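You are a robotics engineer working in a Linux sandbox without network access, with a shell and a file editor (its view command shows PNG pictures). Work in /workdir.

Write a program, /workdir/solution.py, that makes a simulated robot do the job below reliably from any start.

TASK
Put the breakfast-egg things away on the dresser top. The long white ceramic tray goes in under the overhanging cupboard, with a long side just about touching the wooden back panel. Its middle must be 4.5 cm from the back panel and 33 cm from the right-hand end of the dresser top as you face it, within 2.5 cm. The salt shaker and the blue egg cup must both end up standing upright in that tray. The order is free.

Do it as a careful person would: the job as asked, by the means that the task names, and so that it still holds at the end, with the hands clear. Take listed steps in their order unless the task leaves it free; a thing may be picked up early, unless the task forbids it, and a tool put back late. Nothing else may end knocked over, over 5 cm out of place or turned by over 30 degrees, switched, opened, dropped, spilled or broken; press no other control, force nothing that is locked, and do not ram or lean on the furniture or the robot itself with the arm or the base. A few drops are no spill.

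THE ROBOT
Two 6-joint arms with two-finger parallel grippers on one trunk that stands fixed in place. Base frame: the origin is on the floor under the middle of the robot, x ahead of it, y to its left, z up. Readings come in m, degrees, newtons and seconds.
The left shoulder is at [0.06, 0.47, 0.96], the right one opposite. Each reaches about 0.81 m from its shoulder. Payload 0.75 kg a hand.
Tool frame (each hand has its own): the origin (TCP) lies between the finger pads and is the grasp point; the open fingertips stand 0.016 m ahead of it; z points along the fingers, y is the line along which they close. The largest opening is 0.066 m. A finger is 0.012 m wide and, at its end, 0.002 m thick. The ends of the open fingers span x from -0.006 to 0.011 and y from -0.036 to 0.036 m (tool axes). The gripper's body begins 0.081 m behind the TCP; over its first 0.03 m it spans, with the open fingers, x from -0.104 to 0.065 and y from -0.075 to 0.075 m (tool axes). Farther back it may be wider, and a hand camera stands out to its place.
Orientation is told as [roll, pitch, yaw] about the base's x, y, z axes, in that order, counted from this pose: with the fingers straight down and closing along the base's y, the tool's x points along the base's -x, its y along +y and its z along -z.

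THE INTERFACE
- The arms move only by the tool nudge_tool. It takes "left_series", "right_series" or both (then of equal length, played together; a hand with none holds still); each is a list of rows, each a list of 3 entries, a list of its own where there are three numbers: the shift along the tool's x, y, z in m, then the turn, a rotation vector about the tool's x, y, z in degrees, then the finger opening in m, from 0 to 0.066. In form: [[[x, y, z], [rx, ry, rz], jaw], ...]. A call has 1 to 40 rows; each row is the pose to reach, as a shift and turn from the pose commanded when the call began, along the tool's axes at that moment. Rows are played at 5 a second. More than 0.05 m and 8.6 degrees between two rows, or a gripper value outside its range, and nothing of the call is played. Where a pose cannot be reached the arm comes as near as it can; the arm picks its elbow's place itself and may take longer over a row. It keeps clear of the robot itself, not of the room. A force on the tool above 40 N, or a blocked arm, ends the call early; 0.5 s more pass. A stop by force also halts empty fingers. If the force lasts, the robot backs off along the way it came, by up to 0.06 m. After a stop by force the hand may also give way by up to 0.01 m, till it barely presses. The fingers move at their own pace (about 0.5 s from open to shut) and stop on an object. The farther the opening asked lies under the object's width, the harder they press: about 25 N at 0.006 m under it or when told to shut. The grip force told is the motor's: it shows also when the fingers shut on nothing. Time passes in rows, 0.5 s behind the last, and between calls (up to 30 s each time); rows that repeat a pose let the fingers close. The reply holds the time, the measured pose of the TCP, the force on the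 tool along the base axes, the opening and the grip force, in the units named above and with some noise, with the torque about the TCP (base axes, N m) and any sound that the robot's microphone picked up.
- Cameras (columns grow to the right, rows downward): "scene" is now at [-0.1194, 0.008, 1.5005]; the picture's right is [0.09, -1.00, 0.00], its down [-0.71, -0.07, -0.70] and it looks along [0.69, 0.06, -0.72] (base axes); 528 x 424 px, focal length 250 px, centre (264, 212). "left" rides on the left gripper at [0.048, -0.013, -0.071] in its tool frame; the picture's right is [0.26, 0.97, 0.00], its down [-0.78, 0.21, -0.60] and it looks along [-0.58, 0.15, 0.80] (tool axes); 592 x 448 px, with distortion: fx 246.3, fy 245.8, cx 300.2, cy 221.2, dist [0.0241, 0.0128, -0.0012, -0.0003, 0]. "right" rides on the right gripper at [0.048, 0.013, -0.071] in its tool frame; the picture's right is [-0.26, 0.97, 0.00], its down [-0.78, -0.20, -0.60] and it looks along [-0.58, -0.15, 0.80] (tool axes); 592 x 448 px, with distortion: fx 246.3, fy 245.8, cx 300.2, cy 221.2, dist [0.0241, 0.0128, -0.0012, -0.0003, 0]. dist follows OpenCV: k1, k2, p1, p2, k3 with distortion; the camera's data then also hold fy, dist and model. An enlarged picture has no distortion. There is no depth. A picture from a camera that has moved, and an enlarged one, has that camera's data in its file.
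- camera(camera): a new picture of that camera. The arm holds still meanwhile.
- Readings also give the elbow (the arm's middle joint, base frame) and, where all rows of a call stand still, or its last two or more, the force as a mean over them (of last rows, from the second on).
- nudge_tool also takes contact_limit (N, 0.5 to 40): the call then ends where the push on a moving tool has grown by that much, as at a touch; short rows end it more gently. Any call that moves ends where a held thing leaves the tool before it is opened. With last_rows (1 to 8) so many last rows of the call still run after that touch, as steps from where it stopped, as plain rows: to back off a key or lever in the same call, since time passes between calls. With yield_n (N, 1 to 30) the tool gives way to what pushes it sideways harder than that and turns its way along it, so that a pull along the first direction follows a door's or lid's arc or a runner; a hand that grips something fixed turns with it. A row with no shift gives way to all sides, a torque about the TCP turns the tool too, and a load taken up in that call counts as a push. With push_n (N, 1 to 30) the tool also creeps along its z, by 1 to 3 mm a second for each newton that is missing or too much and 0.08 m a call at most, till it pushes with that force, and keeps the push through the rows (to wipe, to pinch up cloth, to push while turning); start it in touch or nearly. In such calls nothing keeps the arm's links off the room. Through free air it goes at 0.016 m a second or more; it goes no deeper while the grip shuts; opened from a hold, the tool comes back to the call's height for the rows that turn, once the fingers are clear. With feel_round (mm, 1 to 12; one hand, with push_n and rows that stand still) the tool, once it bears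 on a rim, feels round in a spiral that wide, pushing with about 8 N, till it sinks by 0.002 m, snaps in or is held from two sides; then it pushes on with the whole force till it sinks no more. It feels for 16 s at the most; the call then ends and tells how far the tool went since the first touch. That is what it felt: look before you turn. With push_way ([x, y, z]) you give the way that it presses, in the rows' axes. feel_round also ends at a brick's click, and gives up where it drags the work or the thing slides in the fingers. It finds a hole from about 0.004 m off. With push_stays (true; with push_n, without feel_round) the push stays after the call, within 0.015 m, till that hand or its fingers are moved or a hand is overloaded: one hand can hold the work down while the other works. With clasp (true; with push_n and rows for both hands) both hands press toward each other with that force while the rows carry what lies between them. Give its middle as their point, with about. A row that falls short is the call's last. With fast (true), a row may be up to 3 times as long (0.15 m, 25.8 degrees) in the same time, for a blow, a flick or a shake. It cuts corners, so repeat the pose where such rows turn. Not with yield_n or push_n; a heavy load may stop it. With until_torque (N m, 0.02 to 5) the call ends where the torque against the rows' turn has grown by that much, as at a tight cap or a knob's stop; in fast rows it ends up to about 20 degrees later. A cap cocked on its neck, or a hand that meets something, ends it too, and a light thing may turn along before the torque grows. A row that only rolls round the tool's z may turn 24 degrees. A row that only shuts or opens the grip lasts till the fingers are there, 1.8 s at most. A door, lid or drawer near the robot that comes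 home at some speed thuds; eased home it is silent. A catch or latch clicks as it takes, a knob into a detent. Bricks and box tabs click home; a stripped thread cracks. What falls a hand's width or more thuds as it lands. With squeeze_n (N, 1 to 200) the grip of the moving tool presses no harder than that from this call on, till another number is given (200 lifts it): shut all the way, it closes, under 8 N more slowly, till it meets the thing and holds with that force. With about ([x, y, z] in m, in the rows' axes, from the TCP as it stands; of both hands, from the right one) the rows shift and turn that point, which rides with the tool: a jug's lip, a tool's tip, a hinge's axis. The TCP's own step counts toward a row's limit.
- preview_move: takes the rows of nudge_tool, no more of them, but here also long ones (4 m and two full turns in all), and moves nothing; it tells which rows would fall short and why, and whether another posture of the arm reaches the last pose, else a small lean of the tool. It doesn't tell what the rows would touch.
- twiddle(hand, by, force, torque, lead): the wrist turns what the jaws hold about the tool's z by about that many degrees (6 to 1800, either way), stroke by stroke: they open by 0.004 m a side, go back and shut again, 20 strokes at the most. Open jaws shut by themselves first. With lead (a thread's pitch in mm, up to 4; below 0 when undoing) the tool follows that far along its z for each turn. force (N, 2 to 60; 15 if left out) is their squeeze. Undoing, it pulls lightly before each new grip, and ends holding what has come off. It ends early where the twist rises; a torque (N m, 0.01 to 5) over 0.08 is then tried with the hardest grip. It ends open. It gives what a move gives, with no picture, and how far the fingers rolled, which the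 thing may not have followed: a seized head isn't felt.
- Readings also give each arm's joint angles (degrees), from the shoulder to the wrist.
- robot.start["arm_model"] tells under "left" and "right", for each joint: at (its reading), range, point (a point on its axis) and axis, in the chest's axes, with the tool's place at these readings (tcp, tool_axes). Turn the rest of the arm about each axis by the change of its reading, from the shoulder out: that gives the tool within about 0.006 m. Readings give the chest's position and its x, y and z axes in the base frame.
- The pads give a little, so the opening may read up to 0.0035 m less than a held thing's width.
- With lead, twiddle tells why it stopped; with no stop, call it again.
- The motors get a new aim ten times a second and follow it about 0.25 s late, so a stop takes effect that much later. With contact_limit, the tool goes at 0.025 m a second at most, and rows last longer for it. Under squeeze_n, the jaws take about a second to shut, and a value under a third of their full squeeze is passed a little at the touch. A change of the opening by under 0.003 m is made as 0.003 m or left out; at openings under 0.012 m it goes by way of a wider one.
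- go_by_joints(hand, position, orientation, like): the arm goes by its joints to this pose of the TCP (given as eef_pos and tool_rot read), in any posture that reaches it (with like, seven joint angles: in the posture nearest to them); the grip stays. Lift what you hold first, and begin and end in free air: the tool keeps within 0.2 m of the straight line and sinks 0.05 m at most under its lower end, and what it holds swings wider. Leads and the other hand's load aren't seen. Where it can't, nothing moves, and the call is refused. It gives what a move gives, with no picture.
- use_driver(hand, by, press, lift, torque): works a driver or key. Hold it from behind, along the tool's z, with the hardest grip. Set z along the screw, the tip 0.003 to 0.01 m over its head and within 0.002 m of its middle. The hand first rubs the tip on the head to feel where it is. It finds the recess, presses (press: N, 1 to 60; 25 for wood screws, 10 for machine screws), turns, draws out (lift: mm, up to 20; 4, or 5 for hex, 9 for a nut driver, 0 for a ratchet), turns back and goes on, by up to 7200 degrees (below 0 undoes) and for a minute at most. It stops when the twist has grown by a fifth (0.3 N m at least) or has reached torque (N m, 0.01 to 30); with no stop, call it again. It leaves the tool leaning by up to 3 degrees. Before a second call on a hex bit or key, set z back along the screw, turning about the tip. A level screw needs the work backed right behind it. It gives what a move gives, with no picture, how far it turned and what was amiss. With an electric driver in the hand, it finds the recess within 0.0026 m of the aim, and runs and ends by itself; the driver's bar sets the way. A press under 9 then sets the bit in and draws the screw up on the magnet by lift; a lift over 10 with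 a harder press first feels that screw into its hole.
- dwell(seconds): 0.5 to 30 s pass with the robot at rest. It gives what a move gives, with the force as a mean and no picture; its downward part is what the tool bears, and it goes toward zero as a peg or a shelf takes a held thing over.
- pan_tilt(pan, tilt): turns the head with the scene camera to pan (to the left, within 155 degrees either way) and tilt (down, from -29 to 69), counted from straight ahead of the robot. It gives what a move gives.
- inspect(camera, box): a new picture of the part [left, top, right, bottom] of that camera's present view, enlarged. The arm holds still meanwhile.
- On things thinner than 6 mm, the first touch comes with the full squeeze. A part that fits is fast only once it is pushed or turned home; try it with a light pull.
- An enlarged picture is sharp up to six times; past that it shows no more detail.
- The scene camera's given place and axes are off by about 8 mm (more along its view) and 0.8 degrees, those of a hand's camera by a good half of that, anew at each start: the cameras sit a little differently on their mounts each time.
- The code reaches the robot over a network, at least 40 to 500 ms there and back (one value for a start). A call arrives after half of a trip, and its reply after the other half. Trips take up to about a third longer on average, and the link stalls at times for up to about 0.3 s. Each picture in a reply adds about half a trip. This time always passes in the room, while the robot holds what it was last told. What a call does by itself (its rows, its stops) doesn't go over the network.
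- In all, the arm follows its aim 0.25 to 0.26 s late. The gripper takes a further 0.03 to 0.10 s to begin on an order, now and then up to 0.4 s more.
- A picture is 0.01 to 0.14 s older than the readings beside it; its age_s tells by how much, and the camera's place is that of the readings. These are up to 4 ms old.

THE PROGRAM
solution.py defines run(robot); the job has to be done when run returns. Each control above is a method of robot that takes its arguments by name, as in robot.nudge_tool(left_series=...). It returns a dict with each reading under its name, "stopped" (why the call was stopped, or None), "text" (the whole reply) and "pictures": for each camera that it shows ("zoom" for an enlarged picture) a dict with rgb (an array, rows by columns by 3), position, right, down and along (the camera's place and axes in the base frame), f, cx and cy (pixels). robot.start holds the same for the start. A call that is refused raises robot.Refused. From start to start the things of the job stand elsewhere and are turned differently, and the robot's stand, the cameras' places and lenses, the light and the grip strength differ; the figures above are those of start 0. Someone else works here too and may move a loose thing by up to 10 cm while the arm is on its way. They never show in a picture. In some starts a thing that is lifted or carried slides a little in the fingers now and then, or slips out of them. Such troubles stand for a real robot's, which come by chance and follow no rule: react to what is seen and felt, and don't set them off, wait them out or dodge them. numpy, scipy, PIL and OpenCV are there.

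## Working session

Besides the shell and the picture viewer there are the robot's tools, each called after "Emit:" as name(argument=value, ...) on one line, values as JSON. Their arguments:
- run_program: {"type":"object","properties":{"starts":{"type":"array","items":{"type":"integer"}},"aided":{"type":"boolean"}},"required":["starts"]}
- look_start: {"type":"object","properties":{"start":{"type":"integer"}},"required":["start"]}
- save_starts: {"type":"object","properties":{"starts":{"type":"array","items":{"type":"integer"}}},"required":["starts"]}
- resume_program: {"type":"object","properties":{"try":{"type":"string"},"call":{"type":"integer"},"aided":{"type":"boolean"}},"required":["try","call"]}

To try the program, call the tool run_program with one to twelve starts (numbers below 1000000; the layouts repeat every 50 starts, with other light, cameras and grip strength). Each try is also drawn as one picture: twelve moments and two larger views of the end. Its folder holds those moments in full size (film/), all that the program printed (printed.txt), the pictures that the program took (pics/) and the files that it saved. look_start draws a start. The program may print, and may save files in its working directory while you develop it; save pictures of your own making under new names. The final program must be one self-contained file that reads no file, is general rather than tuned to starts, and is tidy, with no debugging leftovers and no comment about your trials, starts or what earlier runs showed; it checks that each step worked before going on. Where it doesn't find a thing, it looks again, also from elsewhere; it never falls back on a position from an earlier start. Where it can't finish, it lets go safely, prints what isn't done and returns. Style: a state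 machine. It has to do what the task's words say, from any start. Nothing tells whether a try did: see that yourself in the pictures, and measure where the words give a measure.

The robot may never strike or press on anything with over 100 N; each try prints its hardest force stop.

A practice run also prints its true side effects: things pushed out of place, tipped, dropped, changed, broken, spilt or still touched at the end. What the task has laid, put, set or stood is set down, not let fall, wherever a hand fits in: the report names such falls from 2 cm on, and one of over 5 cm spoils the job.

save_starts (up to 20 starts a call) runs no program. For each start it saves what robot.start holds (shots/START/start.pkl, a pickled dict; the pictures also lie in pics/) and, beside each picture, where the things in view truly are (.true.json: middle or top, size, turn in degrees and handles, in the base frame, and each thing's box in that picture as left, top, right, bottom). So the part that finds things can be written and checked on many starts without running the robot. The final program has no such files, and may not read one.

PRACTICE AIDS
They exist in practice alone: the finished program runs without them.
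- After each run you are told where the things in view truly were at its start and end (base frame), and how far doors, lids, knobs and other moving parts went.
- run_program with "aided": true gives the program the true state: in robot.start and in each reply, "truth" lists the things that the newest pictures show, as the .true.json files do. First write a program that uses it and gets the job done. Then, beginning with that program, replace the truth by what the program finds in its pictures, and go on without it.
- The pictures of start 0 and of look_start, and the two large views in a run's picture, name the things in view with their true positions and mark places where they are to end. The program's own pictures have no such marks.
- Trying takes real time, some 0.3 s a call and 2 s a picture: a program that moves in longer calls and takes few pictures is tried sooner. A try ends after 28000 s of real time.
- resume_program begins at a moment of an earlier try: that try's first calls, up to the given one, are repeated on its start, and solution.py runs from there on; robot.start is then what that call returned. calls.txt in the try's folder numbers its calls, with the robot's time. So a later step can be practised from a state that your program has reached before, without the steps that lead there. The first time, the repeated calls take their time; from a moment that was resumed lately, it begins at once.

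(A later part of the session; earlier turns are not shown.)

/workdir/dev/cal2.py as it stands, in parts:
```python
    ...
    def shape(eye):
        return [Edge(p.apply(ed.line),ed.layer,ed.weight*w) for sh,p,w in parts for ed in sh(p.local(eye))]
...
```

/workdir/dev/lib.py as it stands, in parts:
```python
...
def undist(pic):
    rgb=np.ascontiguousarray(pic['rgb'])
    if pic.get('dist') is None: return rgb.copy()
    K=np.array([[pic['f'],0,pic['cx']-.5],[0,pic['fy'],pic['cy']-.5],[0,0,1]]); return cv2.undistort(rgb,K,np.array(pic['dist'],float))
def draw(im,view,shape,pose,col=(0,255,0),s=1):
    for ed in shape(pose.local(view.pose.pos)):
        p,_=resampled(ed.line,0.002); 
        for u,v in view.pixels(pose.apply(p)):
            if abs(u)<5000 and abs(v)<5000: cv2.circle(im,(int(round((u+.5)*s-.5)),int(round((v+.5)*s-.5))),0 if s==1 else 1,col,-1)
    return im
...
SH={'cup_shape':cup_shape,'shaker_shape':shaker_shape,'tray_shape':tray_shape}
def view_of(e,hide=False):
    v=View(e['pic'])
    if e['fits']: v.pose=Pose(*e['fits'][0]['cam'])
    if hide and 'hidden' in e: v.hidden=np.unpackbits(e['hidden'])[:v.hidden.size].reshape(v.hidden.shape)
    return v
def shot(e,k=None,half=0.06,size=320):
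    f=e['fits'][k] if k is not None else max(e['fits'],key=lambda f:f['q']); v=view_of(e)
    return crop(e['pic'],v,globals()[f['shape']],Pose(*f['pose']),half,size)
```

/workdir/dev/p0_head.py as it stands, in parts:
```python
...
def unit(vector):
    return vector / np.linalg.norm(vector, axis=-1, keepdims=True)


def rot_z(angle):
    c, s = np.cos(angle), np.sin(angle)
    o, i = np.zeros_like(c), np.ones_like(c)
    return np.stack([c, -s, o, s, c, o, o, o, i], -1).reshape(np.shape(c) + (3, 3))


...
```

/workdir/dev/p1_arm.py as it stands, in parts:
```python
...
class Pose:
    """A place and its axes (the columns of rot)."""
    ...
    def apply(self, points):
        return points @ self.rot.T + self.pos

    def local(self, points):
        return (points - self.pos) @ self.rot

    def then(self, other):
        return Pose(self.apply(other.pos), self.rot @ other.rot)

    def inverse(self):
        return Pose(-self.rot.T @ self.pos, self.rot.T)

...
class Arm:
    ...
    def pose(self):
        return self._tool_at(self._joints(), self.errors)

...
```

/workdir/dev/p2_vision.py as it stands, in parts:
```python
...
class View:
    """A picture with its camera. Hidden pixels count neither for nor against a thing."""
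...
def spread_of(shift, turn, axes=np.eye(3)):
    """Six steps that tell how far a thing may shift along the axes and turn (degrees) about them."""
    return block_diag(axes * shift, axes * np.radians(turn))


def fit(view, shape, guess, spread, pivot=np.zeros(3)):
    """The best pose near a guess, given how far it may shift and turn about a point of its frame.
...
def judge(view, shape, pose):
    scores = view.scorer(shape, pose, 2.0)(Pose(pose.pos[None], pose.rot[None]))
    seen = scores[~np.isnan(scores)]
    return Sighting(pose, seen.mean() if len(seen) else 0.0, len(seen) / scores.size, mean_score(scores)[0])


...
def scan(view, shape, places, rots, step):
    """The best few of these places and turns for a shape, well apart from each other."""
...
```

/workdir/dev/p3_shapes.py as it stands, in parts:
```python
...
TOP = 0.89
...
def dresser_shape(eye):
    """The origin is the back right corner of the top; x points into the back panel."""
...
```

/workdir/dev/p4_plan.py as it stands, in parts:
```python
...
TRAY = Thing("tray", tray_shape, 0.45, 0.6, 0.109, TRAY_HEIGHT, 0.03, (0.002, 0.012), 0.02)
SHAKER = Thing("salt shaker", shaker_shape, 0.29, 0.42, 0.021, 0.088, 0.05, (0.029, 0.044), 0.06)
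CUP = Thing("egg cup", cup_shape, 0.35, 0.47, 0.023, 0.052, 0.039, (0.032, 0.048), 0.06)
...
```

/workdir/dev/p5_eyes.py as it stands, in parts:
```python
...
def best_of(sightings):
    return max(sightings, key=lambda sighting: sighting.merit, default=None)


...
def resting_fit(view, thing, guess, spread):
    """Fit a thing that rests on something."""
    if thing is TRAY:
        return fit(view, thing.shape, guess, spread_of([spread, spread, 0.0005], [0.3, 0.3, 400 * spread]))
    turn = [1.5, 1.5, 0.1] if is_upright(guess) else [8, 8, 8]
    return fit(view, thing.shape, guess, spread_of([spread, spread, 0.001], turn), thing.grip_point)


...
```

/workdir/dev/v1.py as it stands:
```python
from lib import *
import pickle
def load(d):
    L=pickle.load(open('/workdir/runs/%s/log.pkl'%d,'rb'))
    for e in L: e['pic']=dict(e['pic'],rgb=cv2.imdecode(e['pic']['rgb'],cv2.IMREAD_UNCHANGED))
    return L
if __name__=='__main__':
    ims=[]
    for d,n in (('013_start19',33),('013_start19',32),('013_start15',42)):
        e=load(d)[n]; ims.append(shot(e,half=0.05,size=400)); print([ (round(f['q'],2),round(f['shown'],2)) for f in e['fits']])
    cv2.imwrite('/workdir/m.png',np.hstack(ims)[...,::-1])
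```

```bash
cd /workdir; python res.py 023; for s in 54 58 61 63 66; do echo "== $s"; f=runs/023_start$s/dev.txt; grep -E "STAGE" $f; awk '/FORGET/{p=1} /PLAN/{if(p){print;exit}} p' $f | grep -v -E "tray|SURVEY|CHOOSE"| cut -c1-120; done; echo; grep -E "SETBACK|  = |PLAN|REJ|REROUTE" runs/023_start61/dev.txt | cut -c1-130 | tail -n +8
```

```text
start54 sal/l42 REROUTE sal/l43 tra/l45 tra/l45 tra/l45 egg/l34 tra/l40 | q t0.51 s0.37 c0.54 h0.33 cal0.49 chi7 F28 | tray(-44.8,333.2,0.5) sal(2,-57) egg(4,26) 385.8
start58 sal/l50 egg/l27 tra/l40 | q t0.60 s0.42 c0.55 h0.27 cal0.60 chi3 F28 | tray(-45.6,328.1,0.5) sal(1,-56) egg(-1,27) 234.4
start61 SEARCH REJECTED REJECTED REJECTED REJECTED REJECTED SEARCH REJECTED REJECTED REJECTED sal/l50 egg/r42 REJECTED SETBACK egg/r34 REJECTED REROUTE egg/r34 SEARCH tra/l40 SETBACK SEARCH tra/l40 SETBACK tra/l40 | q t0.00 s0.00 c0.07 h0.33 cal0.53 chi20 F28 | tray(-45.4,329.2,0.7) sal(1,27) egg(1,-43) 388.9
start63 sal/l34 egg/r50 tra/l40 | q t0.60 s0.39 c0.54 h0.43 cal0.62 chi2 F25 | tray(-46.2,328.3,0.1) sal(3,24) egg(1,-56) 225.4
start66 tra/l52 sal/r58 egg/l50 tra/l40 | q t0.70 s0.21 c0.57 h0.24 cal0.58 chi4 F29 | tray(-46.2,331.7,0.6) sal(0,-55) egg(1,25) 321.3
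== 54
  11.6 STAGE salt shaker -0.053
  62.1 FORGET
  62.1   #39 locate shaker q0.51 s1.00 at [433.9 -103.4 889.7] d [-0.1 -0.0 -0.2] tilt0 yaw-0.0
  62.1   #41 locate cup q0.26 s1.00 at [439.7 -103.6 889.6] d [0.6 0.1 -0.1] tilt1 yaw0.0
  62.1   #42 locate cup q0.32 s1.00 at [483.5 -116.9 890.1] d [-2.6 1.3 -0.2] tilt5 yaw0.0
  62.1   #43 locate cup q0.19 s1.00 at [527.2 -132.9 889.2] d [2.3 0.7 -0.6] tilt2 yaw0.0
  62.1   #44 locate cup q0.36 s1.00 at [526.4 -120.7 908.1] d [6.1 -1.9 -4.3] tilt83 yaw13.8
  62.1   #45 locate cup q0.25 s1.00 at [460.7 -109.9 918.5] d [1.4 0.6 0.5] tilt77 yaw176.9
  62.1   #46 locate cup q0.25 s1.00 at [423.0 -47.2 906.9] d [3.6 5.9 -2.8] tilt59 yaw7.0
  62.1   = salt shaker [-347.3 120.8 44.0] tilt0 yaw0.2 err [-1.3 1.3 0.0] trueyaw 47.0
  62.1   = egg cup [-228.9 102.5 21.5] tilt83 yaw-2.4 err [66.1 -4.0 -4.5] trueyaw -11.0
  62.1   PLAN salt shaker/l p42 az-57>-43 n4 [378.2 -29.8 895.0] c0.9 cpu24
== 58
  10.2 STAGE egg cup 0.07
  59.0 FORGET
  59.0   #38 locate shaker q0.48 s1.00 at [403.5 -94.2 889.8] d [0.0 0.1 -0.2] tilt0 yaw-0.0
  59.0   #40 locate cup q0.44 s1.00 at [474.4 -105.4 889.4] d [0.6 -2.0 -0.4] tilt2 yaw0.0
  59.0   #41 locate cup q0.26 s1.00 at [408.2 -96.1 890.1] d [-0.4 -1.5 -0.1] tilt2 yaw0.0
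  59.0   #42 locate cup q0.20 s1.00 at [435.7 -100.7 890.2] d [0.1 -0.9 0.1] tilt5 yaw0.1
  59.0   #43 locate cup q0.37 s1.00 at [451.9 -102.4 914.6] d [-3.0 -2.9 5.1] tilt92 yaw93.5
  59.0   #44 locate cup q0.38 s1.00 at [511.3 -108.4 909.7] d [1.0 -0.4 -0.7] tilt85 yaw-36.3
  59.0   #45 locate cup q0.27 s1.00 at [468.7 -79.8 921.0] d [-2.3 -2.3 7.2] tilt102 yaw160.2
  59.0   = salt shaker [-369.1 64.3 44.0] tilt0 yaw0.0 err [-1.1 -0.2 0.0] trueyaw 119.0
  59.0   = egg cup [-297.7 52.5 26.0] tilt0 yaw0.0 err [1.3 1.0 0.0] trueyaw 84.0
  59.0   PLAN salt shaker/l p50 az-49>-46 n5 [592.4 150.9 895.0] c1.3 cpu7
== 61
  10.6 STAGE salt shaker -0.053
  98.5 FORGET
  98.5   #51 locate shaker q0.49 s1.00 at [384.1 -119.6 890.0] d [0.4 -0.1 0.1] tilt2 yaw0.0
  98.5   #53 locate cup q0.27 s1.00 at [388.5 -122.1 889.7] d [-0.2 -0.8 -0.3] tilt1 yaw0.0
  98.5   #54 locate cup q0.25 s1.00 at [350.9 -109.8 889.8] d [0.5 0.2 -0.2] tilt2 yaw-0.0
  98.5   #55 locate cup q0.28 s1.00 at [389.8 -121.4 889.4] d [-22.4 5.8 -0.7] tilt1 yaw0.0
  98.5   #56 locate cup q0.31 s1.00 at [468.6 -149.3 912.2] d [0.1 1.2 -0.7] tilt89 yaw-121.2
  98.5   #57 locate cup q0.30 s1.00 at [391.1 -86.8 911.1] d [0.2 -1.5 -2.7] tilt87 yaw178.0
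  98.5   #58 locate cup q0.31 s1.00 at [390.1 240.2 916.2] d [-0.4 -0.7 0.5] tilt66 yaw113.0
  98.5   = salt shaker [-391.0 105.1 44.0] tilt0 yaw-0.1 err [-1.0 2.6 0.0] trueyaw -109.0
  98.5 SEARCH
 109.1   move l [240.0 180.0 1060.0] err [0.7 0.5 1.6] rot0.2 bend85 F [-4.7, 10.8, -6.6]
 109.1   #59 align shaker q0.00 s0.00 chi0.0 REJECTED
 109.1   #59 search_by_hand cup q0.18 s1.00 at [665.9 111.3 888.9] d [-0.2 -1.8 -0.8] tilt3 yaw-0.3
 109.1   #59 search_by_hand cup q0.31 s0.13 at [352.0 276.6 889.8] d [0.3 0.2 -0.1] tilt1 yaw-0.7
 109.1   #59 search_by_hand cup q0.20 s1.00 at [665.3 55.7 890.2] d [-1.7 -1.5 -0.0] tilt5 yaw1.0
 109.1   #59 search_by_hand cup q0.11 s0.22 at [490.3 325.4 917.1] d [-0.3 -0.8 0.7] tilt95 yaw48.0
 109.1   #59 search_by_hand cup q0.21 s1.00 at [690.6 -164.7 912.8] d [1.2 -0.5 -0.1] tilt89 yaw69.7
 109.1   #59 search_by_hand cup q0.31 s0.36 at [416.8 257.3 917.4] d [-0.2 0.5 0.3] tilt88 yaw102.3
 115.3   move l [380.0 320.0 1060.0] err [0.6 -1.2 -0.1] rot0.3 bend85 F [-11.4, 5.0, -7.5]
 115.3   #60 align shaker q0.00 s0.00 chi0.0 REJECTED
 115.3   #60 search_by_hand cup q0.69 s0.47 at [435.4 -114.0 888.9] d [-0.3 -1.0 -0.5] tilt1 yaw-1.4
 115.3   #60 search_by_hand cup q0.24 s1.00 at [382.4 277.6 890.3] d [1.0 -3.1 -0.1] tilt8 yaw-3.1
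 115.3   #60 search_by_hand cup q0.25 s1.00 at [414.1 281.5 897.5] d [4.0 -9.3 2.6] tilt9 yaw-1.4
 115.3   #60 search_by_hand cup q0.13 s1.00 at [384.6 303.9 909.6] d [0.3 -0.3 -3.4] tilt92 yaw-110.4
 115.3   #60 search_by_hand cup q0.56 s0.47 at [432.7 -118.6 915.5] d [0.2 0.0 -0.4] tilt96 yaw138.5
 115.3   #60 search_by_hand cup q0.28 s1.00 at [412.3 303.7 908.5] d [0.0 -0.3 -0.8] tilt84 yaw-83.8
 122.3   move l [260.0 520.0 1080.0] err [1.5 0.5 0.6] rot0.3 bend109 F [8.4, 1.2, 3.6]
 125.2   move r [240.0 -180.0 1060.0] err [-0.2 -0.8 0.5] rot0.5 bend88 F [-5.5, -11.3, -6.4]
 125.2   #61 align shaker q0.43 s1.00 chi0.8 [-0.7 0.6 0.7] rot0.2
 125.2   #61 search_by_hand cup q0.39 s1.00 at [434.1 -131.8 890.7] d [-1.5 0.2 0.8] tilt2 yaw-0.5
 125.2   #61 search_by_hand cup q0.28 s1.00 at [472.9 -130.9 889.3] d [-0.8 1.0 -0.8] tilt4 yaw-1.3
 125.2   #61 search_by_hand cup q0.27 s1.00 at [390.2 -116.8 886.0] d [2.8 4.6 -4.3] tilt2 yaw0.9
 125.2   #61 search_by_hand cup q0.39 s1.00 at [400.8 -150.1 913.7] d [-1.3 -0.7 1.1] tilt90 yaw-161.7
 125.2   #61 search_by_hand cup q0.39 s1.00 at [463.2 -133.4 922.4] d [-0.2 0.8 1.4] tilt102 yaw45.9
 125.2   #61 search_by_hand cup q0.48 s1.00 at [497.0 -132.5 892.6] d [-2.6 8.2 -1.7] tilt58 yaw177.1
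 131.4   move r [260.0 -420.0 1080.0] err [0.1 0.3 0.2] rot0.5 bend108 F [9.1, 4.5, 5.6]
 131.4   = salt shaker [-391.0 105.1 44.0] tilt0 yaw-0.1 err [-1.0 2.6 0.0] trueyaw -109.0
 131.4   = egg cup [-298.8 93.0 16.2] tilt58 yaw176.8 err [41.2 1.5 -9.8] trueyaw 61.0
 131.4   PLAN salt shaker/l p50 az-61>-21 n4 [405.0 223.5 895.0] c1.5 cpu5
== 63
  11.4 STAGE salt shaker -0.053
  56.9 FORGET
  56.9   #38 locate shaker q0.51 s1.00 at [472.5 -62.4 889.6] d [1.3 -0.2 -0.3] tilt2 yaw0.0
  56.9   #40 locate cup q0.35 s1.00 at [522.2 -68.1 890.0] d [0.1 -0.6 -0.1] tilt1 yaw-0.0
  56.9   #41 locate cup q0.26 s1.00 at [477.8 -62.3 890.0] d [2.4 1.7 0.0] tilt1 yaw0.0
  56.9   #42 locate cup q0.36 s1.00 at [520.5 -66.3 891.0] d [17.1 -0.5 0.5] tilt1 yaw0.0
  56.9   #43 locate cup q0.32 s1.00 at [376.1 196.8 917.9] d [-0.9 -0.1 -0.3] tilt68 yaw99.3
  56.9   #44 locate cup q0.19 s1.00 at [343.7 137.8 919.5] d [1.4 8.8 3.0] tilt79 yaw3.7
  56.9   #45 locate cup q0.34 s1.00 at [568.3 -73.2 905.0] d [4.0 0.7 -2.9] tilt78 yaw-4.1
  56.9   = salt shaker [-293.2 164.7 44.0] tilt0 yaw-0.0 err [-3.2 -0.8 0.0] trueyaw -3.0
  56.9   = egg cup [-243.2 160.1 26.0] tilt0 yaw-0.0 err [-3.2 -0.4 0.0] trueyaw -3.0
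  56.9   PLAN salt shaker/l p34 az-12>-11 n4 [392.1 182.9 895.0] c3.3 cpu7
== 66
  11.4 STAGE egg cup -0.053
  70.8 FORGET
  70.8   #41 locate shaker q0.36 s1.00 at [415.4 -31.6 890.1] d [-1.4 0.0 -0.0] tilt1 yaw0.0
  70.8   #42 locate shaker q0.27 s1.00 at [356.7 -24.9 890.4] d [-0.3 0.4 0.2] tilt2 yaw0.0
  70.8   #43 locate shaker q0.25 s1.00 at [398.4 -29.3 890.5] d [15.6 -0.3 0.4] tilt2 yaw0.0
  70.8   #44 locate shaker q0.25 s1.00 at [531.6 -23.4 892.9] d [0.1 -1.0 -1.3] tilt43 yaw-160.1
  70.8   #45 locate shaker q0.30 s1.00 at [394.7 -29.3 909.9] d [1.1 -0.1 -4.5] tilt89 yaw79.5
  70.8   #46 locate shaker q0.20 s1.00 at [484.8 2.3 896.8] d [-13.0 -9.1 -4.9] tilt48 yaw163.8
  70.8   #48 locate cup q0.69 s1.00 at [361.1 -26.0 890.3] d [-0.1 0.0 -0.0] tilt3 yaw0.0
  70.8   = salt shaker [-348.5 193.3 44.0] tilt0 yaw0.2 err [-2.5 -0.2 0.0] trueyaw -26.0
  70.8   = egg cup [-400.7 198.3 26.0] tilt0 yaw0.2 err [-1.7 -0.2 0.0] trueyaw -170.0

  84.9   #44 align tray q0.00 s0.00 chi0.0 REJECTED
  90.9   #45 align tray q0.36 s0.32 chi16.1 REJECTED
  90.9   #45 align shaker q0.85 s0.05 chi0.4 REJECTED
  98.5   = tray [-367.7 422.3 12.5] tilt0 yaw0.3 err [2.3 10.8 0.5] trueyaw 0.0
  98.5   = salt shaker [-391.0 105.1 44.0] tilt0 yaw-0.1 err [-1.0 2.6 0.0] trueyaw -109.0
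  98.5   = egg cup [-347.6 87.7 26.0] tilt0 yaw-0.1 err [-7.6 -3.8 0.0] trueyaw 61.0
  98.5   = tray [-367.7 422.0 12.5] tilt0 yaw0.5 err [2.3 10.5 0.5] trueyaw 0.0
  98.5   = salt shaker [-391.0 105.1 44.0] tilt0 yaw-0.1 err [-1.0 2.6 0.0] trueyaw -109.0
 109.1   #59 align shaker q0.00 s0.00 chi0.0 REJECTED
 115.3   #60 align shaker q0.00 s0.00 chi0.0 REJECTED
 125.2   #61 align tray q0.00 s0.00 chi0.0 REJECTED
 131.4   = tray [-367.7 422.0 12.5] tilt0 yaw0.5 err [2.3 10.5 0.5] trueyaw 0.0
 131.4   = salt shaker [-391.0 105.1 44.0] tilt0 yaw-0.1 err [-1.0 2.6 0.0] trueyaw -109.0
 131.4   = egg cup [-298.8 93.0 16.2] tilt58 yaw176.8 err [41.2 1.5 -9.8] trueyaw 61.0
 131.4   PLAN salt shaker/l p50 az-61>-21 n4 [405.0 223.5 895.0] c1.5 cpu5
 191.6   = tray [-367.1 423.5 12.5] tilt0 yaw0.0 err [2.9 12.0 0.5] trueyaw 0.0
 191.6   = salt shaker [-367.3 448.6 49.0] tilt0 yaw-0.1 err [0.7 10.1 0.0] trueyaw -67.0
 191.6   = egg cup [-336.7 92.7 26.0] tilt0 yaw-0.1 err [3.3 1.2 0.0] trueyaw 61.0
 191.6   PLAN egg cup/r p42 az72>61 n4 [406.0 143.1 895.0] c2.0 cpu1
 206.3   #96 align cup q0.07 s1.00 chi4.7 REJECTED
 206.3 SETBACK the hand does not see the egg cup where it was
 215.9   = tray [-367.7 422.6 12.5] tilt0 yaw0.9 err [2.3 11.1 0.5] trueyaw 0.0
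 215.9   = salt shaker [-367.3 449.0 49.0] tilt0 yaw-0.1 err [0.7 10.5 0.0] trueyaw -67.0
 215.9   = egg cup [-260.4 84.0 26.0] tilt0 yaw-0.1 err [8.6 0.5 0.0] trueyaw 62.0
 215.9   PLAN egg cup/r p34 az6>46 n4 [406.3 142.1 895.0] c2.1 cpu1
 249.1   #120 align tray q0.72 s0.33 chi19.7 REJECTED
 252.3 REROUTE
 252.3   PLAN egg cup/r p34 az45>46 n3 [403.0 144.2 895.0] c0.9 cpu0
 271.2   = salt shaker [-367.5 448.3 44.0] tilt0 yaw-0.1 err [0.5 9.8 -5.0] trueyaw -67.0
 271.2   = egg cup [-368.0 377.1 26.0] tilt0 yaw-0.1 err [2.0 9.6 -5.0] trueyaw 101.0
 283.6   = salt shaker [-367.5 448.3 44.0] tilt0 yaw-0.1 err [0.5 9.8 -5.0] trueyaw -67.0
 283.6   = egg cup [-368.0 377.1 26.0] tilt0 yaw-0.1 err [2.0 9.6 -5.0] trueyaw 101.0
 283.6   = tray [-371.0 421.8 12.5] tilt0 yaw-0.7 err [-1.0 10.3 0.5] trueyaw 0.0
 283.6   PLAN tray/l p40 az-1>0 n3 [728.2 106.2 890.0] c4.6 cpu0
 309.8 SETBACK the tray is not where the hand should have brought it
 320.3   = salt shaker [-139.3 386.7 44.0] tilt0 yaw-0.1 err [22.7 12.2 -5.0] trueyaw -66.0
 320.3   = egg cup [-135.8 312.9 26.0] tilt0 yaw-0.1 err [28.2 9.4 -5.0] trueyaw 102.0
 332.5   = salt shaker [-139.3 386.7 44.0] tilt0 yaw-0.1 err [22.7 12.2 -5.0] trueyaw -66.0
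 332.5   = egg cup [-135.8 312.9 26.0] tilt0 yaw-0.1 err [28.2 9.4 -5.0] trueyaw 102.0
 332.5   = tray [-153.8 360.6 12.5] tilt0 yaw0.4 err [10.2 14.1 0.5] trueyaw 1.0
 332.5   PLAN tray/l p40 az1>0 n3 [728.2 106.2 890.0] c3.4 cpu0
 336.8 SETBACK the tray is no longer where it was
 350.7   = tray [-164.5 348.0 12.5] tilt0 yaw1.0 err [-0.5 1.5 0.5] trueyaw 1.0
 350.7   = salt shaker [-164.5 375.4 49.0] tilt0 yaw-0.2 err [-2.5 0.9 0.0] trueyaw -66.0
 350.7   = egg cup [-161.8 305.1 31.0] tilt0 yaw-0.2 err [2.2 1.6 0.0] trueyaw 102.0
 350.7   PLAN tray/l p40 az1>0 n3 [723.9 111.5 890.0] c6.3 cpu0
 388.9   = tray [-45.4 329.2 12.5] tilt0 yaw0.7 err [-2.4 -0.3 0.5] trueyaw 1.0
 388.9   = salt shaker [-44.8 356.6 49.0] tilt0 yaw-0.2 err [-3.8 0.1 0.0] trueyaw -67.0
 388.9   = egg cup [-44.5 286.5 31.0] tilt0 yaw-0.2 err [-1.5 1.0 0.0] trueyaw 101.0
```

```bash
cd /workdir; grep -E "dresser|locate tray|slide_to|moved_things tray" runs/023_start61/dev.txt | cut -c1-120 | awk 'NR<8 || NR%4==0' | head -40; cd dev; python - <<'E'
from v1 import *
L=load('023_start61'); 
e=[e for e in L if e['fits'] and e['fits'][0]['shape']=='dresser_shape'][0]
v=view_of(e); f=max(e['fits'],key=lambda f:f['q']); print([round(f['q'],2) for f in e['fits']])
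a=draw(undist(e['pic']),v,dresser_shape,Pose(*f['pose']))
es=[e for e in L if e['cam']=='scene' and any(f['shape']=='tray_shape' and 'locate' in f['by'] and 'scan_top' not in f['by'] for f in e['fits'])]
ims=[shot(x,half=0.13,size=a.shape[0]//2) for x in (es[0],es[5],es[8],es[-1])]
cv2.imwrite('/workdir/m.png',np.hstack([a,np.vstack([np.hstack(ims[:2]),np.hstack(ims[2:])])])[...,::-1]); print(a.shape)
E
```

```text
  10.6   dresser [773.9 -223.7 890.0] 0.13 q0.53 caddies [-205.0 630.0]
  10.6   #5 locate tray q0.55 s1.00 at [405.9 197.6 890.8] d [0.0 0.0 0.4] tilt1 yaw0.7
  10.6   #6 locate tray q0.55 s1.00 at [405.6 198.6 890.4] d [-0.8 -23.2 0.2] tilt1 yaw0.1
  10.6   #7 locate tray q0.24 s1.00 at [425.7 19.7 889.9] d [-0.7 1.1 -0.1] tilt1 yaw-94.8
  19.9   #13 moved_things tray q0.78 s1.00 at [405.9 197.5 890.3] d [0.0 -0.1 0.3] tilt0 yaw0.5
  25.3   #16 moved_things tray q0.78 s1.00 at [405.9 197.5 890.3] d [0.0 -0.1 0.3] tilt0 yaw0.5
  29.4   #18 moved_things tray q0.78 s1.00 at [406.0 197.7 890.3] d [0.1 0.0 0.3] tilt0 yaw0.4
  37.1   #22 moved_things tray q0.78 s1.00 at [405.9 197.5 890.3] d [0.0 -0.2 0.3] tilt0 yaw0.4
  58.2   #30 locate tray q0.57 s1.00 at [405.3 197.8 890.9] d [-0.6 0.0 0.5] tilt1 yaw0.4
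  98.5   #48 locate tray q0.52 s1.00 at [405.3 199.7 890.1] d [-1.2 -22.4 -0.0] tilt1 yaw-0.4
 150.9   #67 moved_things tray q0.81 s0.35 at [402.2 194.9 890.0] d [-3.0 -2.6 -0.0] tilt0 yaw0.5
 170.9   #78 moved_things tray q0.80 s0.56 at [403.6 198.5 890.1] d [-1.6 1.0 0.1] tilt0 yaw0.5
 191.6   #86 locate tray q0.51 s1.00 at [405.5 198.1 890.7] d [-0.4 0.4 0.4] tilt1 yaw0.9
 215.9   #97 locate tray q0.51 s1.00 at [405.6 198.1 890.6] d [-0.3 -1.0 0.6] tilt0 yaw0.9
 223.2   #107 moved_things tray q0.72 s1.00 at [406.0 197.7 890.3] d [0.7 -0.5 0.3] tilt0 yaw0.6
 242.8   #117 moved_things tray q0.72 s1.00 at [405.8 197.6 890.4] d [0.5 -0.5 0.4] tilt0 yaw0.5
 252.3   #124 locate tray q0.59 s0.68 at [403.9 200.1 890.3] d [-1.4 2.0 0.3] tilt0 yaw-1.0
 255.9   #130 moved_things tray q0.67 s0.58 at [405.2 201.6 890.1] d [1.3 1.5 0.1] tilt0 yaw-1.0
 271.2   #136 locate tray q0.18 s1.00 at [692.1 302.7 890.1] d [1.9 -1.5 0.1] tilt0 yaw0.4
 309.8   #150 slide_to tray q0.36 s0.72 at [635.0 128.7 890.1] d [9.7 -0.8 0.1] tilt0 yaw-2.7
 320.3   #155 locate tray q0.17 s1.00 at [663.2 117.4 890.2] d [1.8 -3.1 0.1] tilt0 yaw-24.8
 350.7   #167 locate tray q0.72 s1.00 at [604.3 129.1 890.1] d [-0.2 -0.1 0.1] tilt0 yaw1.2
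 388.9   #183 locate tray q0.71 s1.00 at [723.5 110.7 890.1] d [-0.1 1.2 0.1] tilt0 yaw0.9
[np.float32(0.48), np.float32(0.52), np.float32(0.41), np.float32(0.48), np.float32(0.53), np.float32(0.41)]
(424, 528, 3)
```

View /workdir/m.png

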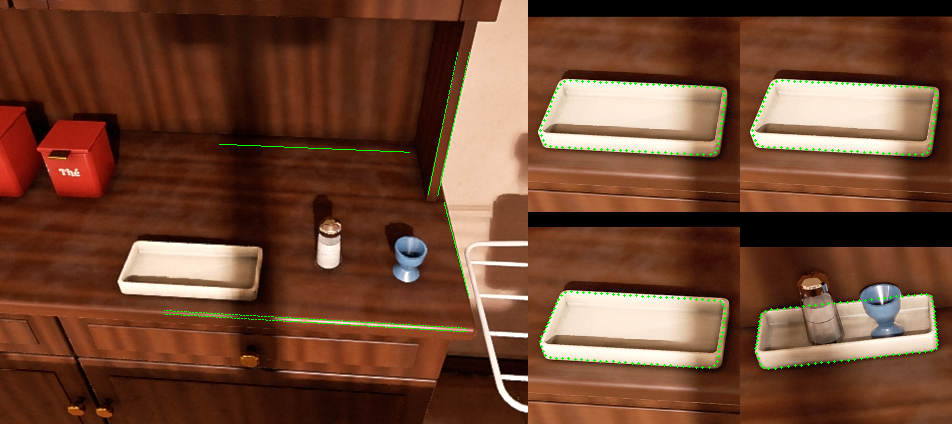

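```bash
cd /workdir/dev; cat > dcol.py <<'E'
from v1 import *
import glob
LAY=pickle.load(open('layouts.pkl','rb')); out=[]; seen=set()
for d in sorted(glob.glob('/workdir/runs/0*'),reverse=True):
    n=int(d.split('start')[-1])
    if n in seen or not os.path.exists(d+'/log.pkl') or d.split('/')[-1][:3]=='022': continue
    try:
        L=pickle.load(open(d+'/log.pkl','rb'))
        w=[e for e in L if e.get('fits') and e['fits'][0]['shape']=='dresser_shape'][0]
        c={s:[e for e in L if e['cam']=='scene' and e['tag']=='survey' and e['fits'] and e['fits'][0]['shape']==s and 'scan_top' not in e['fits'][0]['by']][0] for s in SH}
    except Exception as x: continue
    seen.add(n); out.append(dict(n=n,wide=w['pic'],close={s:e['pic'] for s,e in c.items()},lay=LAY[n%50]))
pickle.dump(out,open('dres.pkl','wb')); print(len(out),sorted(seen))
E
python dcol.py; cat > dtest.py <<'E'
from v1 import *
D=pickle.load(open('dres.pkl','rb'))
def V(p): return View(dict(p,rgb=cv2.imdecode(p['rgb'],cv2.IMREAD_UNCHANGED)))
def old(view):
    places = np.mgrid[0.62:0.92:0.006, -0.45:0.1:0.006, TOP:TOP + 1].reshape(3, -1).T
    guesses = scan(view, dresser_shape, places, rot_z(np.radians(range(-6, 7, 2))), 0.006)
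    spread = spread_of([0.012, 0.012, 0.008], [0.7, 0.7, 2])
    return best_of(fit(view, dresser_shape, fit(view, dresser_shape, g, spread).pose, spread / 2) for g in guesses)
def errs(d,s):
    o,cad,P=d['lay']; out=[]
    for k,t in enumerate((TRAY,SHAKER,CUP)):
        v=V(d['close'][t.shape.__name__]); v.pose=Pose(o,np.eye(3)).then(s.pose.inverse()).then(v.pose)
        r=resting_fit(v,t,Pose(*P[k]),0.007); out+=list(1000*(r.pose.pos-P[k][0])[:2])+[100*r.quality]
        if t is TRAY:
            ray=unit(r.pose.pos-v.pose.pos); S=spread_of([.003,.003,.001],[1,1,1]); S[:3,2]=0.015*ray
            z=fit(v,t.shape,r.pose,S); out+=[1000*(z.pose.pos[2]-TOP),100*z.quality]
    return out
if __name__=='__main__':
    for d in D[int(sys.argv[1])::2]:
        s=old(V(d['wide'])); print('%2d q%.2f dz%5.1f |'%(d['n'],s.quality,1000*(s.pose.apply(np.array([-.25,.3,0]))[2]-TOP)),'tray %5.1f %5.1f q%2.0f  free z%5.1f q%2.0f | sal %5.1f %5.1f q%2.0f | cup %5.1f %5.1f q%2.0f'%tuple(errs(d,s)),flush=True)
E
export OMP_NUM_THREADS=1; python dtest.py 0 >/tmp/d0 & python dtest.py 1 >/tmp/d1; wait; sort -n /tmp/d0 /tmp/d1
```

```text
36 [0, 1, 2, 3, 4, 5, 6, 7, 8, 9, 10, 11, 12, 13, 14, 15, 16, 17, 18, 19, 50, 51, 52, 53, 54, 55, 56, 57, 58, 59, 60, 61, 62, 63, 64, 66]
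 0 q0.64 dz  2.6 | tray   2.0   0.5 q83  free z -5.7 q85 | sal  -0.4   0.9 q53 | cup  -1.1  -0.2 q73
 1 q0.64 dz -1.4 | tray  -0.2   0.3 q86  free z -2.8 q85 | sal  -0.6   0.3 q49 | cup  -2.4   1.2 q77
 2 q0.68 dz -0.6 | tray  -0.7   0.1 q85  free z  0.3 q85 | sal  -0.9  -0.7 q50 | cup  -2.7   0.6 q73
 3 q0.68 dz -4.4 | tray  -0.3  -0.9 q85  free z -3.3 q85 | sal  -0.7  -0.0 q50 | cup  -2.7   0.1 q72
 4 q0.63 dz -0.8 | tray   0.4   0.6 q84  free z -1.2 q84 | sal  -1.1   0.5 q52 | cup  -2.0   1.1 q72
 5 q0.69 dz  2.1 | tray  -0.9   1.7 q77  free z  1.6 q76 | sal  -0.8  -0.2 q49 | cup  -1.0   1.2 q75
 6 q0.68 dz  3.1 | tray  -0.2   2.0 q84  free z -0.2 q84 | sal  -1.0   1.0 q53 | cup  -2.1   0.9 q71
 7 q0.68 dz -2.1 | tray  -0.1   0.5 q85  free z -0.3 q85 | sal  -1.0  -0.2 q49 | cup  -1.6   0.5 q74
 8 q0.66 dz -3.2 | tray  -1.3  -0.4 q83  free z -3.6 q83 | sal  -1.4   0.3 q49 | cup  -2.7   0.4 q77
 9 q0.67 dz 10.9 | tray   0.1   1.6 q81  free z  2.7 q82 | sal  -1.0   1.9 q50 | cup  -1.8   0.8 q71
10 q0.67 dz -1.5 | tray  -0.3   1.2 q83  free z  1.2 q83 | sal  -1.2  -0.5 q46 | cup  -1.9   0.2 q72
11 q0.67 dz-16.6 | tray  -0.2   0.0 q85  free z -0.9 q84 | sal  -1.1  -0.3 q50 | cup  -2.1   0.5 q71
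12 q0.68 dz 14.1 | tray   0.1   0.8 q85  free z -1.1 q85 | sal  -0.6   0.4 q49 | cup  -2.1   0.8 q77
13 q0.67 dz -7.1 | tray  -0.1  -0.0 q84  free z -0.4 q84 | sal  -0.7  -0.3 q47 | cup  -1.7   0.2 q76
14 q0.63 dz  3.6 | tray  -0.1  -0.2 q86  free z -2.9 q85 | sal  -0.7   0.5 q51 | cup  -2.5   0.4 q67
15 q0.68 dz -1.1 | tray  -1.4  -0.4 q84  free z -1.8 q84 | sal  -1.1  -0.1 q50 | cup  -3.6   0.8 q71
16 q0.69 dz -7.5 | tray  -0.8   0.9 q84  free z  1.9 q85 | sal  -1.1   0.0 q53 | cup  -1.6   0.3 q75
17 q0.62 dz -3.7 | tray   1.3  -0.8 q83  free z -4.1 q84 | sal  -0.2   0.2 q45 | cup  -1.8  -0.2 q76
18 q0.68 dz -4.5 | tray  -0.2   1.7 q83  free z  1.6 q84 | sal  -1.0   0.3 q52 | cup  -1.8  -0.2 q69
19 q0.69 dz  9.7 | tray  -1.1   0.6 q84  free z  1.8 q84 | sal  -1.1   0.4 q52 | cup  -3.5   0.6 q69
50 q0.64 dz 13.2 | tray   2.2  -1.2 q73  free z -9.9 q84 | sal  -0.2   0.2 q51 | cup  -1.4  -1.6 q71
51 q0.62 dz 13.2 | tray   0.3  -5.4 q59  free z-14.0 q84 | sal  -0.3  -1.2 q44 | cup  -3.1  -1.9 q75
52 q0.67 dz  0.6 | tray  -0.5   1.3 q85  free z  1.3 q85 | sal  -1.0   0.4 q49 | cup  -3.1   1.3 q72
53 q0.67 dz  1.2 | tray  -0.1   0.3 q85  free z  0.2 q85 | sal  -1.2  -0.2 q49 | cup   2.0   1.6 q 4
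54 q0.63 dz -2.0 | tray   0.2   2.5 q84  free z  2.9 q85 | sal  -0.8   1.9 q51 | cup  -2.1   1.8 q71
55 q0.69 dz -2.5 | tray  -1.6   0.1 q78  free z -0.3 q75 | sal  -1.1  -0.0 q48 | cup -19.0   5.0 q 3
56 q0.66 dz -4.1 | tray   0.5   4.2 q80  free z  3.7 q83 | sal  -1.0   1.3 q52 | cup  -2.2   0.6 q67
57 q0.67 dz -2.9 | tray   0.2   5.7 q75  free z  7.9 q84 | sal  -0.5  -0.2 q52 | cup  -0.0   1.7 q71
58 q0.67 dz -4.4 | tray  -1.0   1.2 q84  free z  0.2 q83 | sal  -1.2  -0.3 q48 | cup  -1.8   0.7 q75
59 q0.68 dz -4.9 | tray   0.5   2.8 q78  free z  4.1 q82 | sal  -1.0   1.9 q49 | cup  -1.2   1.6 q70
60 q0.68 dz  0.7 | tray  -0.3   0.3 q84  free z -0.9 q84 | sal   0.0  -0.0 q 0 | cup  -2.2   0.3 q71
61 q0.53 dz  2.8 | tray   3.4  11.0 q52  free z 13.0 q80 | sal   4.6   4.6 q49 | cup   3.2   1.3 q63
62 q0.68 dz -1.1 | tray   0.1  -0.1 q84  free z  2.1 q84 | sal  -0.6  -1.3 q46 | cup  11.9  -9.5 q 7
63 q0.68 dz -7.6 | tray  -0.5  -3.5 q82  free z -7.4 q85 | sal  -0.8  -0.1 q50 | cup  -2.4  -1.1 q77
64 q0.62 dz -1.1 | tray   0.4  -1.4 q83  free z -6.9 q85 | sal  -0.4   0.5 q47 | cup  -2.0  -0.3 q64
66 q0.67 dz -0.1 | tray  -1.1  -1.4 q85  free z -2.5 q84 | sal  -1.1  -0.6 q51 | cup  -2.0   0.1 q76
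```

```bash
cd /workdir/dev; cat > dtest2.py <<'E'
exec(open('dtest.py').read().split("if __name__")[0])
def new(d,view):
    places = np.mgrid[0.32:0.76:0.012, -0.15:0.45:0.012, TOP:TOP + 1].reshape(3, -1).T
    g = scan(view, tray_shape, places, rot_z(np.radians(range(-90, 90, 10))), 0.012)[0]
    close=V(d['close']['tray_shape'])
    S = spread_of([0.007, 0.007, 0.02], 0, close.pose.rot) + spread_of(0, [0.7, 0.7, 4])
    t = fit(close, tray_shape, fit(close, tray_shape, g, S).pose, S / 3); spot=t.pose.pos
    places = np.mgrid[0.62:0.92:0.006, -0.45:0.1:0.006, spot[2]:spot[2] + .5].reshape(3, -1).T
    guesses = scan(view, dresser_shape, places, rot_z(np.radians(range(-6, 7, 2))), 0.006)
    S = spread_of([0.012, 0.012, 0.001], [0.7, 0.7, 2])
    def f(g,S): return fit(view,dresser_shape,g,S,g.local(spot))
    fits=[f(f(g,S).pose,S/2) for g in guesses]
    return best_of(fits),t,sorted(x.quality for x in fits)
if __name__=='__main__':
    for d in D[int(sys.argv[1])::2]:
        v=V(d['wide']); s,t,qs=new(d,v); E=dresser_shape(0)
        pe=' '.join('%2.0f'%(100*judge(v,lambda eye:[e],s.pose).quality) for e in E)
        print('%2d t%.2f q%.2f/%.2f [%s] |'%(d['n'],t.quality,s.quality,qs[1],pe),'tray %4.1f %4.1f q%2.0f z%4.1f q%2.0f | sal %4.1f %4.1f q%2.0f | cup %4.1f %4.1f q%2.0f'%tuple(errs(d,s)),flush=True)
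E
export OMP_NUM_THREADS=1; python dtest2.py 0 >/tmp/d0 & python dtest2.py 1 >/tmp/d1; wait; sort -n /tmp/d0 /tmp/d1
```

```text
 0 t0.85 q0.64/0.42 [80 77 77 53 39 74] | tray  1.7  1.9 q85 z-0.9 q85 | sal -0.6  1.3 q54 | cup -1.3  0.9 q73
 1 t0.86 q0.64/0.63 [80 63 74 47 69 63] | tray -0.2  0.9 q86 z-0.8 q85 | sal -0.6  0.3 q49 | cup -2.4  1.4 q76
 2 t0.85 q0.68/0.68 [79 76 79 55 67 62] | tray -0.9 -0.3 q85 z-1.0 q85 | sal -0.9 -0.8 q50 | cup -3.0  0.5 q73
 3 t0.85 q0.68/0.67 [80 76 78 51 65 65] | tray -0.2 -0.2 q85 z-0.7 q85 | sal -0.8 -0.2 q50 | cup -2.4  0.2 q72
 4 t0.84 q0.63/0.63 [78 77 80 55 34 72] | tray  0.4  0.6 q84 z-0.6 q84 | sal -0.9  0.5 q52 | cup -1.8  1.1 q72
 5 t0.78 q0.69/0.52 [79 77 79 59 66 63] | tray -1.5  0.5 q78 z-0.4 q76 | sal -0.6 -0.6 q49 | cup -1.5  0.1 q75
 6 t0.84 q0.68/0.43 [79 77 76 54 64 64] | tray -0.3  1.1 q85 z-1.3 q84 | sal -1.0  0.4 q53 | cup -2.2  0.7 q72
 7 t0.85 q0.68/0.54 [78 77 78 53 63 65] | tray -0.2 -0.1 q85 z-1.3 q85 | sal -0.8 -0.3 q49 | cup -1.8  0.4 q75
 8 t0.84 q0.66/0.66 [80 70 76 54 66 63] | tray -1.0  1.9 q84 z-1.4 q83 | sal -1.2  0.2 q49 | cup -2.5  1.1 q77
 9 t0.83 q0.68/0.68 [79 76 80 53 66 63] | tray -0.4  0.5 q83 z-0.8 q82 | sal -0.6  0.5 q50 | cup -2.4  0.9 q72
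10 t0.84 q0.67/0.54 [79 77 80 52 64 61] | tray -0.6 -0.1 q84 z-1.6 q84 | sal -1.4 -0.3 q46 | cup -2.4 -0.0 q72
11 t0.85 q0.67/0.54 [80 76 77 49 63 64] | tray -0.4 -0.3 q85 z-2.0 q84 | sal -1.1 -0.3 q50 | cup -2.2  0.4 q71
12 t0.85 q0.68/0.43 [80 78 80 55 64 62] | tray  0.1  0.4 q85 z-1.6 q85 | sal -0.4  0.3 q49 | cup -2.2  0.7 q77
13 t0.84 q0.67/0.53 [78 76 79 53 63 62] | tray -0.1 -0.2 q84 z-1.2 q84 | sal -0.5 -0.3 q47 | cup -1.8  0.1 q76
14 t0.86 q0.61/0.43 [80 62 75 42 64 57] | tray -0.3 -0.4 q86 z-1.2 q85 | sal -0.4 -0.1 q51 | cup -1.5  0.9 q67
15 t0.84 q0.68/0.68 [79 72 76 57 67 65] | tray -1.4  0.2 q84 z-1.4 q84 | sal -1.1 -0.0 q50 | cup -3.7  1.1 q71
16 t0.85 q0.69/0.69 [79 77 79 56 66 64] | tray -1.2 -0.2 q85 z-0.3 q85 | sal -1.1 -0.1 q52 | cup -1.8  0.1 q76
17 t0.84 q0.62/0.62 [79 78 79 50 30 71] | tray  1.2  0.2 q84 z-0.5 q84 | sal -0.3  0.1 q46 | cup -1.6  0.4 q75
18 t0.84 q0.68/0.41 [78 76 81 53 66 64] | tray -0.3  0.1 q84 z-1.7 q84 | sal -0.9 -0.0 q52 | cup -1.9  0.4 q70
19 t0.84 q0.69/0.69 [79 77 76 57 67 65] | tray -1.4 -0.3 q84 z 0.1 q84 | sal -1.1 -0.0 q51 | cup -3.5  0.6 q69
50 t0.84 q0.64/0.63 [79 75 80 53 39 72] | tray  1.7  1.7 q84 z-0.7 q84 | sal -0.3  1.1 q52 | cup -0.9  0.4 q70
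51 t0.85 q0.42/0.42 [51 63 73 43 22 19] | tray -26.3 -3.5 q53 z-0.0 q82 | sal -7.1 14.1 q24 | cup -26.9  3.5 q66
52 t0.85 q0.67/0.67 [79 76 78 48 67 62] | tray -0.8  0.5 q85 z-0.5 q85 | sal -0.9  0.1 q49 | cup -3.2  1.0 q73
53 t0.85 q0.68/0.40 [79 76 79 51 64 64] | tray -0.1  0.1 q85 z 0.2 q85 | sal -1.1 -0.4 q49 | cup -0.4 -0.5 q 5
54 t0.85 q0.63/0.63 [79 77 80 53 33 73] | tray  0.2  1.6 q85 z-1.2 q85 | sal -1.0  1.0 q51 | cup -2.2  1.6 q71
55 t0.78 q0.69/0.69 [79 76 77 60 67 63] | tray -1.7  0.1 q78 z 0.0 q75 | sal -1.1  0.1 q48 | cup -19.0  5.3 q 3
56 t0.83 q0.66/0.66 [79 77 78 50 62 62] | tray -0.3  0.6 q83 z-1.1 q83 | sal -0.9 -0.2 q51 | cup -2.7  0.1 q68
57 t0.85 q0.67/0.42 [80 78 80 52 61 63] | tray  0.3  1.3 q85 z-0.9 q85 | sal -0.9  0.5 q52 | cup -1.5  0.7 q73
58 t0.83 q0.67/0.67 [79 71 76 57 66 62] | tray -1.5 -0.3 q84 z-1.6 q83 | sal -1.1 -0.3 q48 | cup -2.2  0.3 q76
59 t0.83 q0.67/0.67 [80 76 79 53 65 62] | tray  0.0  0.7 q82 z-0.8 q82 | sal -0.7  0.6 q49 | cup -1.7  1.1 q72
60 t0.84 q0.68/0.54 [79 76 79 55 65 64] | tray -0.3  0.5 q84 z-0.4 q84 | sal  0.0 -0.0 q 0 | cup -2.1  0.2 q74
61 t0.84 q0.67/0.67 [79 77 80 52 63 63] | tray -0.4  0.1 q85 z-0.7 q85 | sal -1.2 -0.2 q50 | cup -2.4  0.3 q70
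62 t0.84 q0.67/0.67 [78 77 80 53 63 64] | tray -0.2 -0.9 q84 z-0.9 q84 | sal -0.5 -0.9 q46 | cup 11.2 -9.9 q 7
63 t0.85 q0.68/0.54 [79 77 80 55 64 63] | tray -0.0  0.2 q85 z-1.0 q85 | sal -0.9  0.1 q51 | cup -1.8  0.1 q77
64 t0.86 q0.62/0.43 [82 63 74 43 66 57] | tray  0.4  0.1 q86 z-0.9 q85 | sal  0.0  0.1 q49 | cup -1.2  1.2 q65
66 t0.85 q0.67/0.53 [79 76 79 52 65 63] | tray -0.9 -0.3 q85 z-0.6 q85 | sal -1.1 -0.3 q51 | cup -1.8  0.2 q75
```

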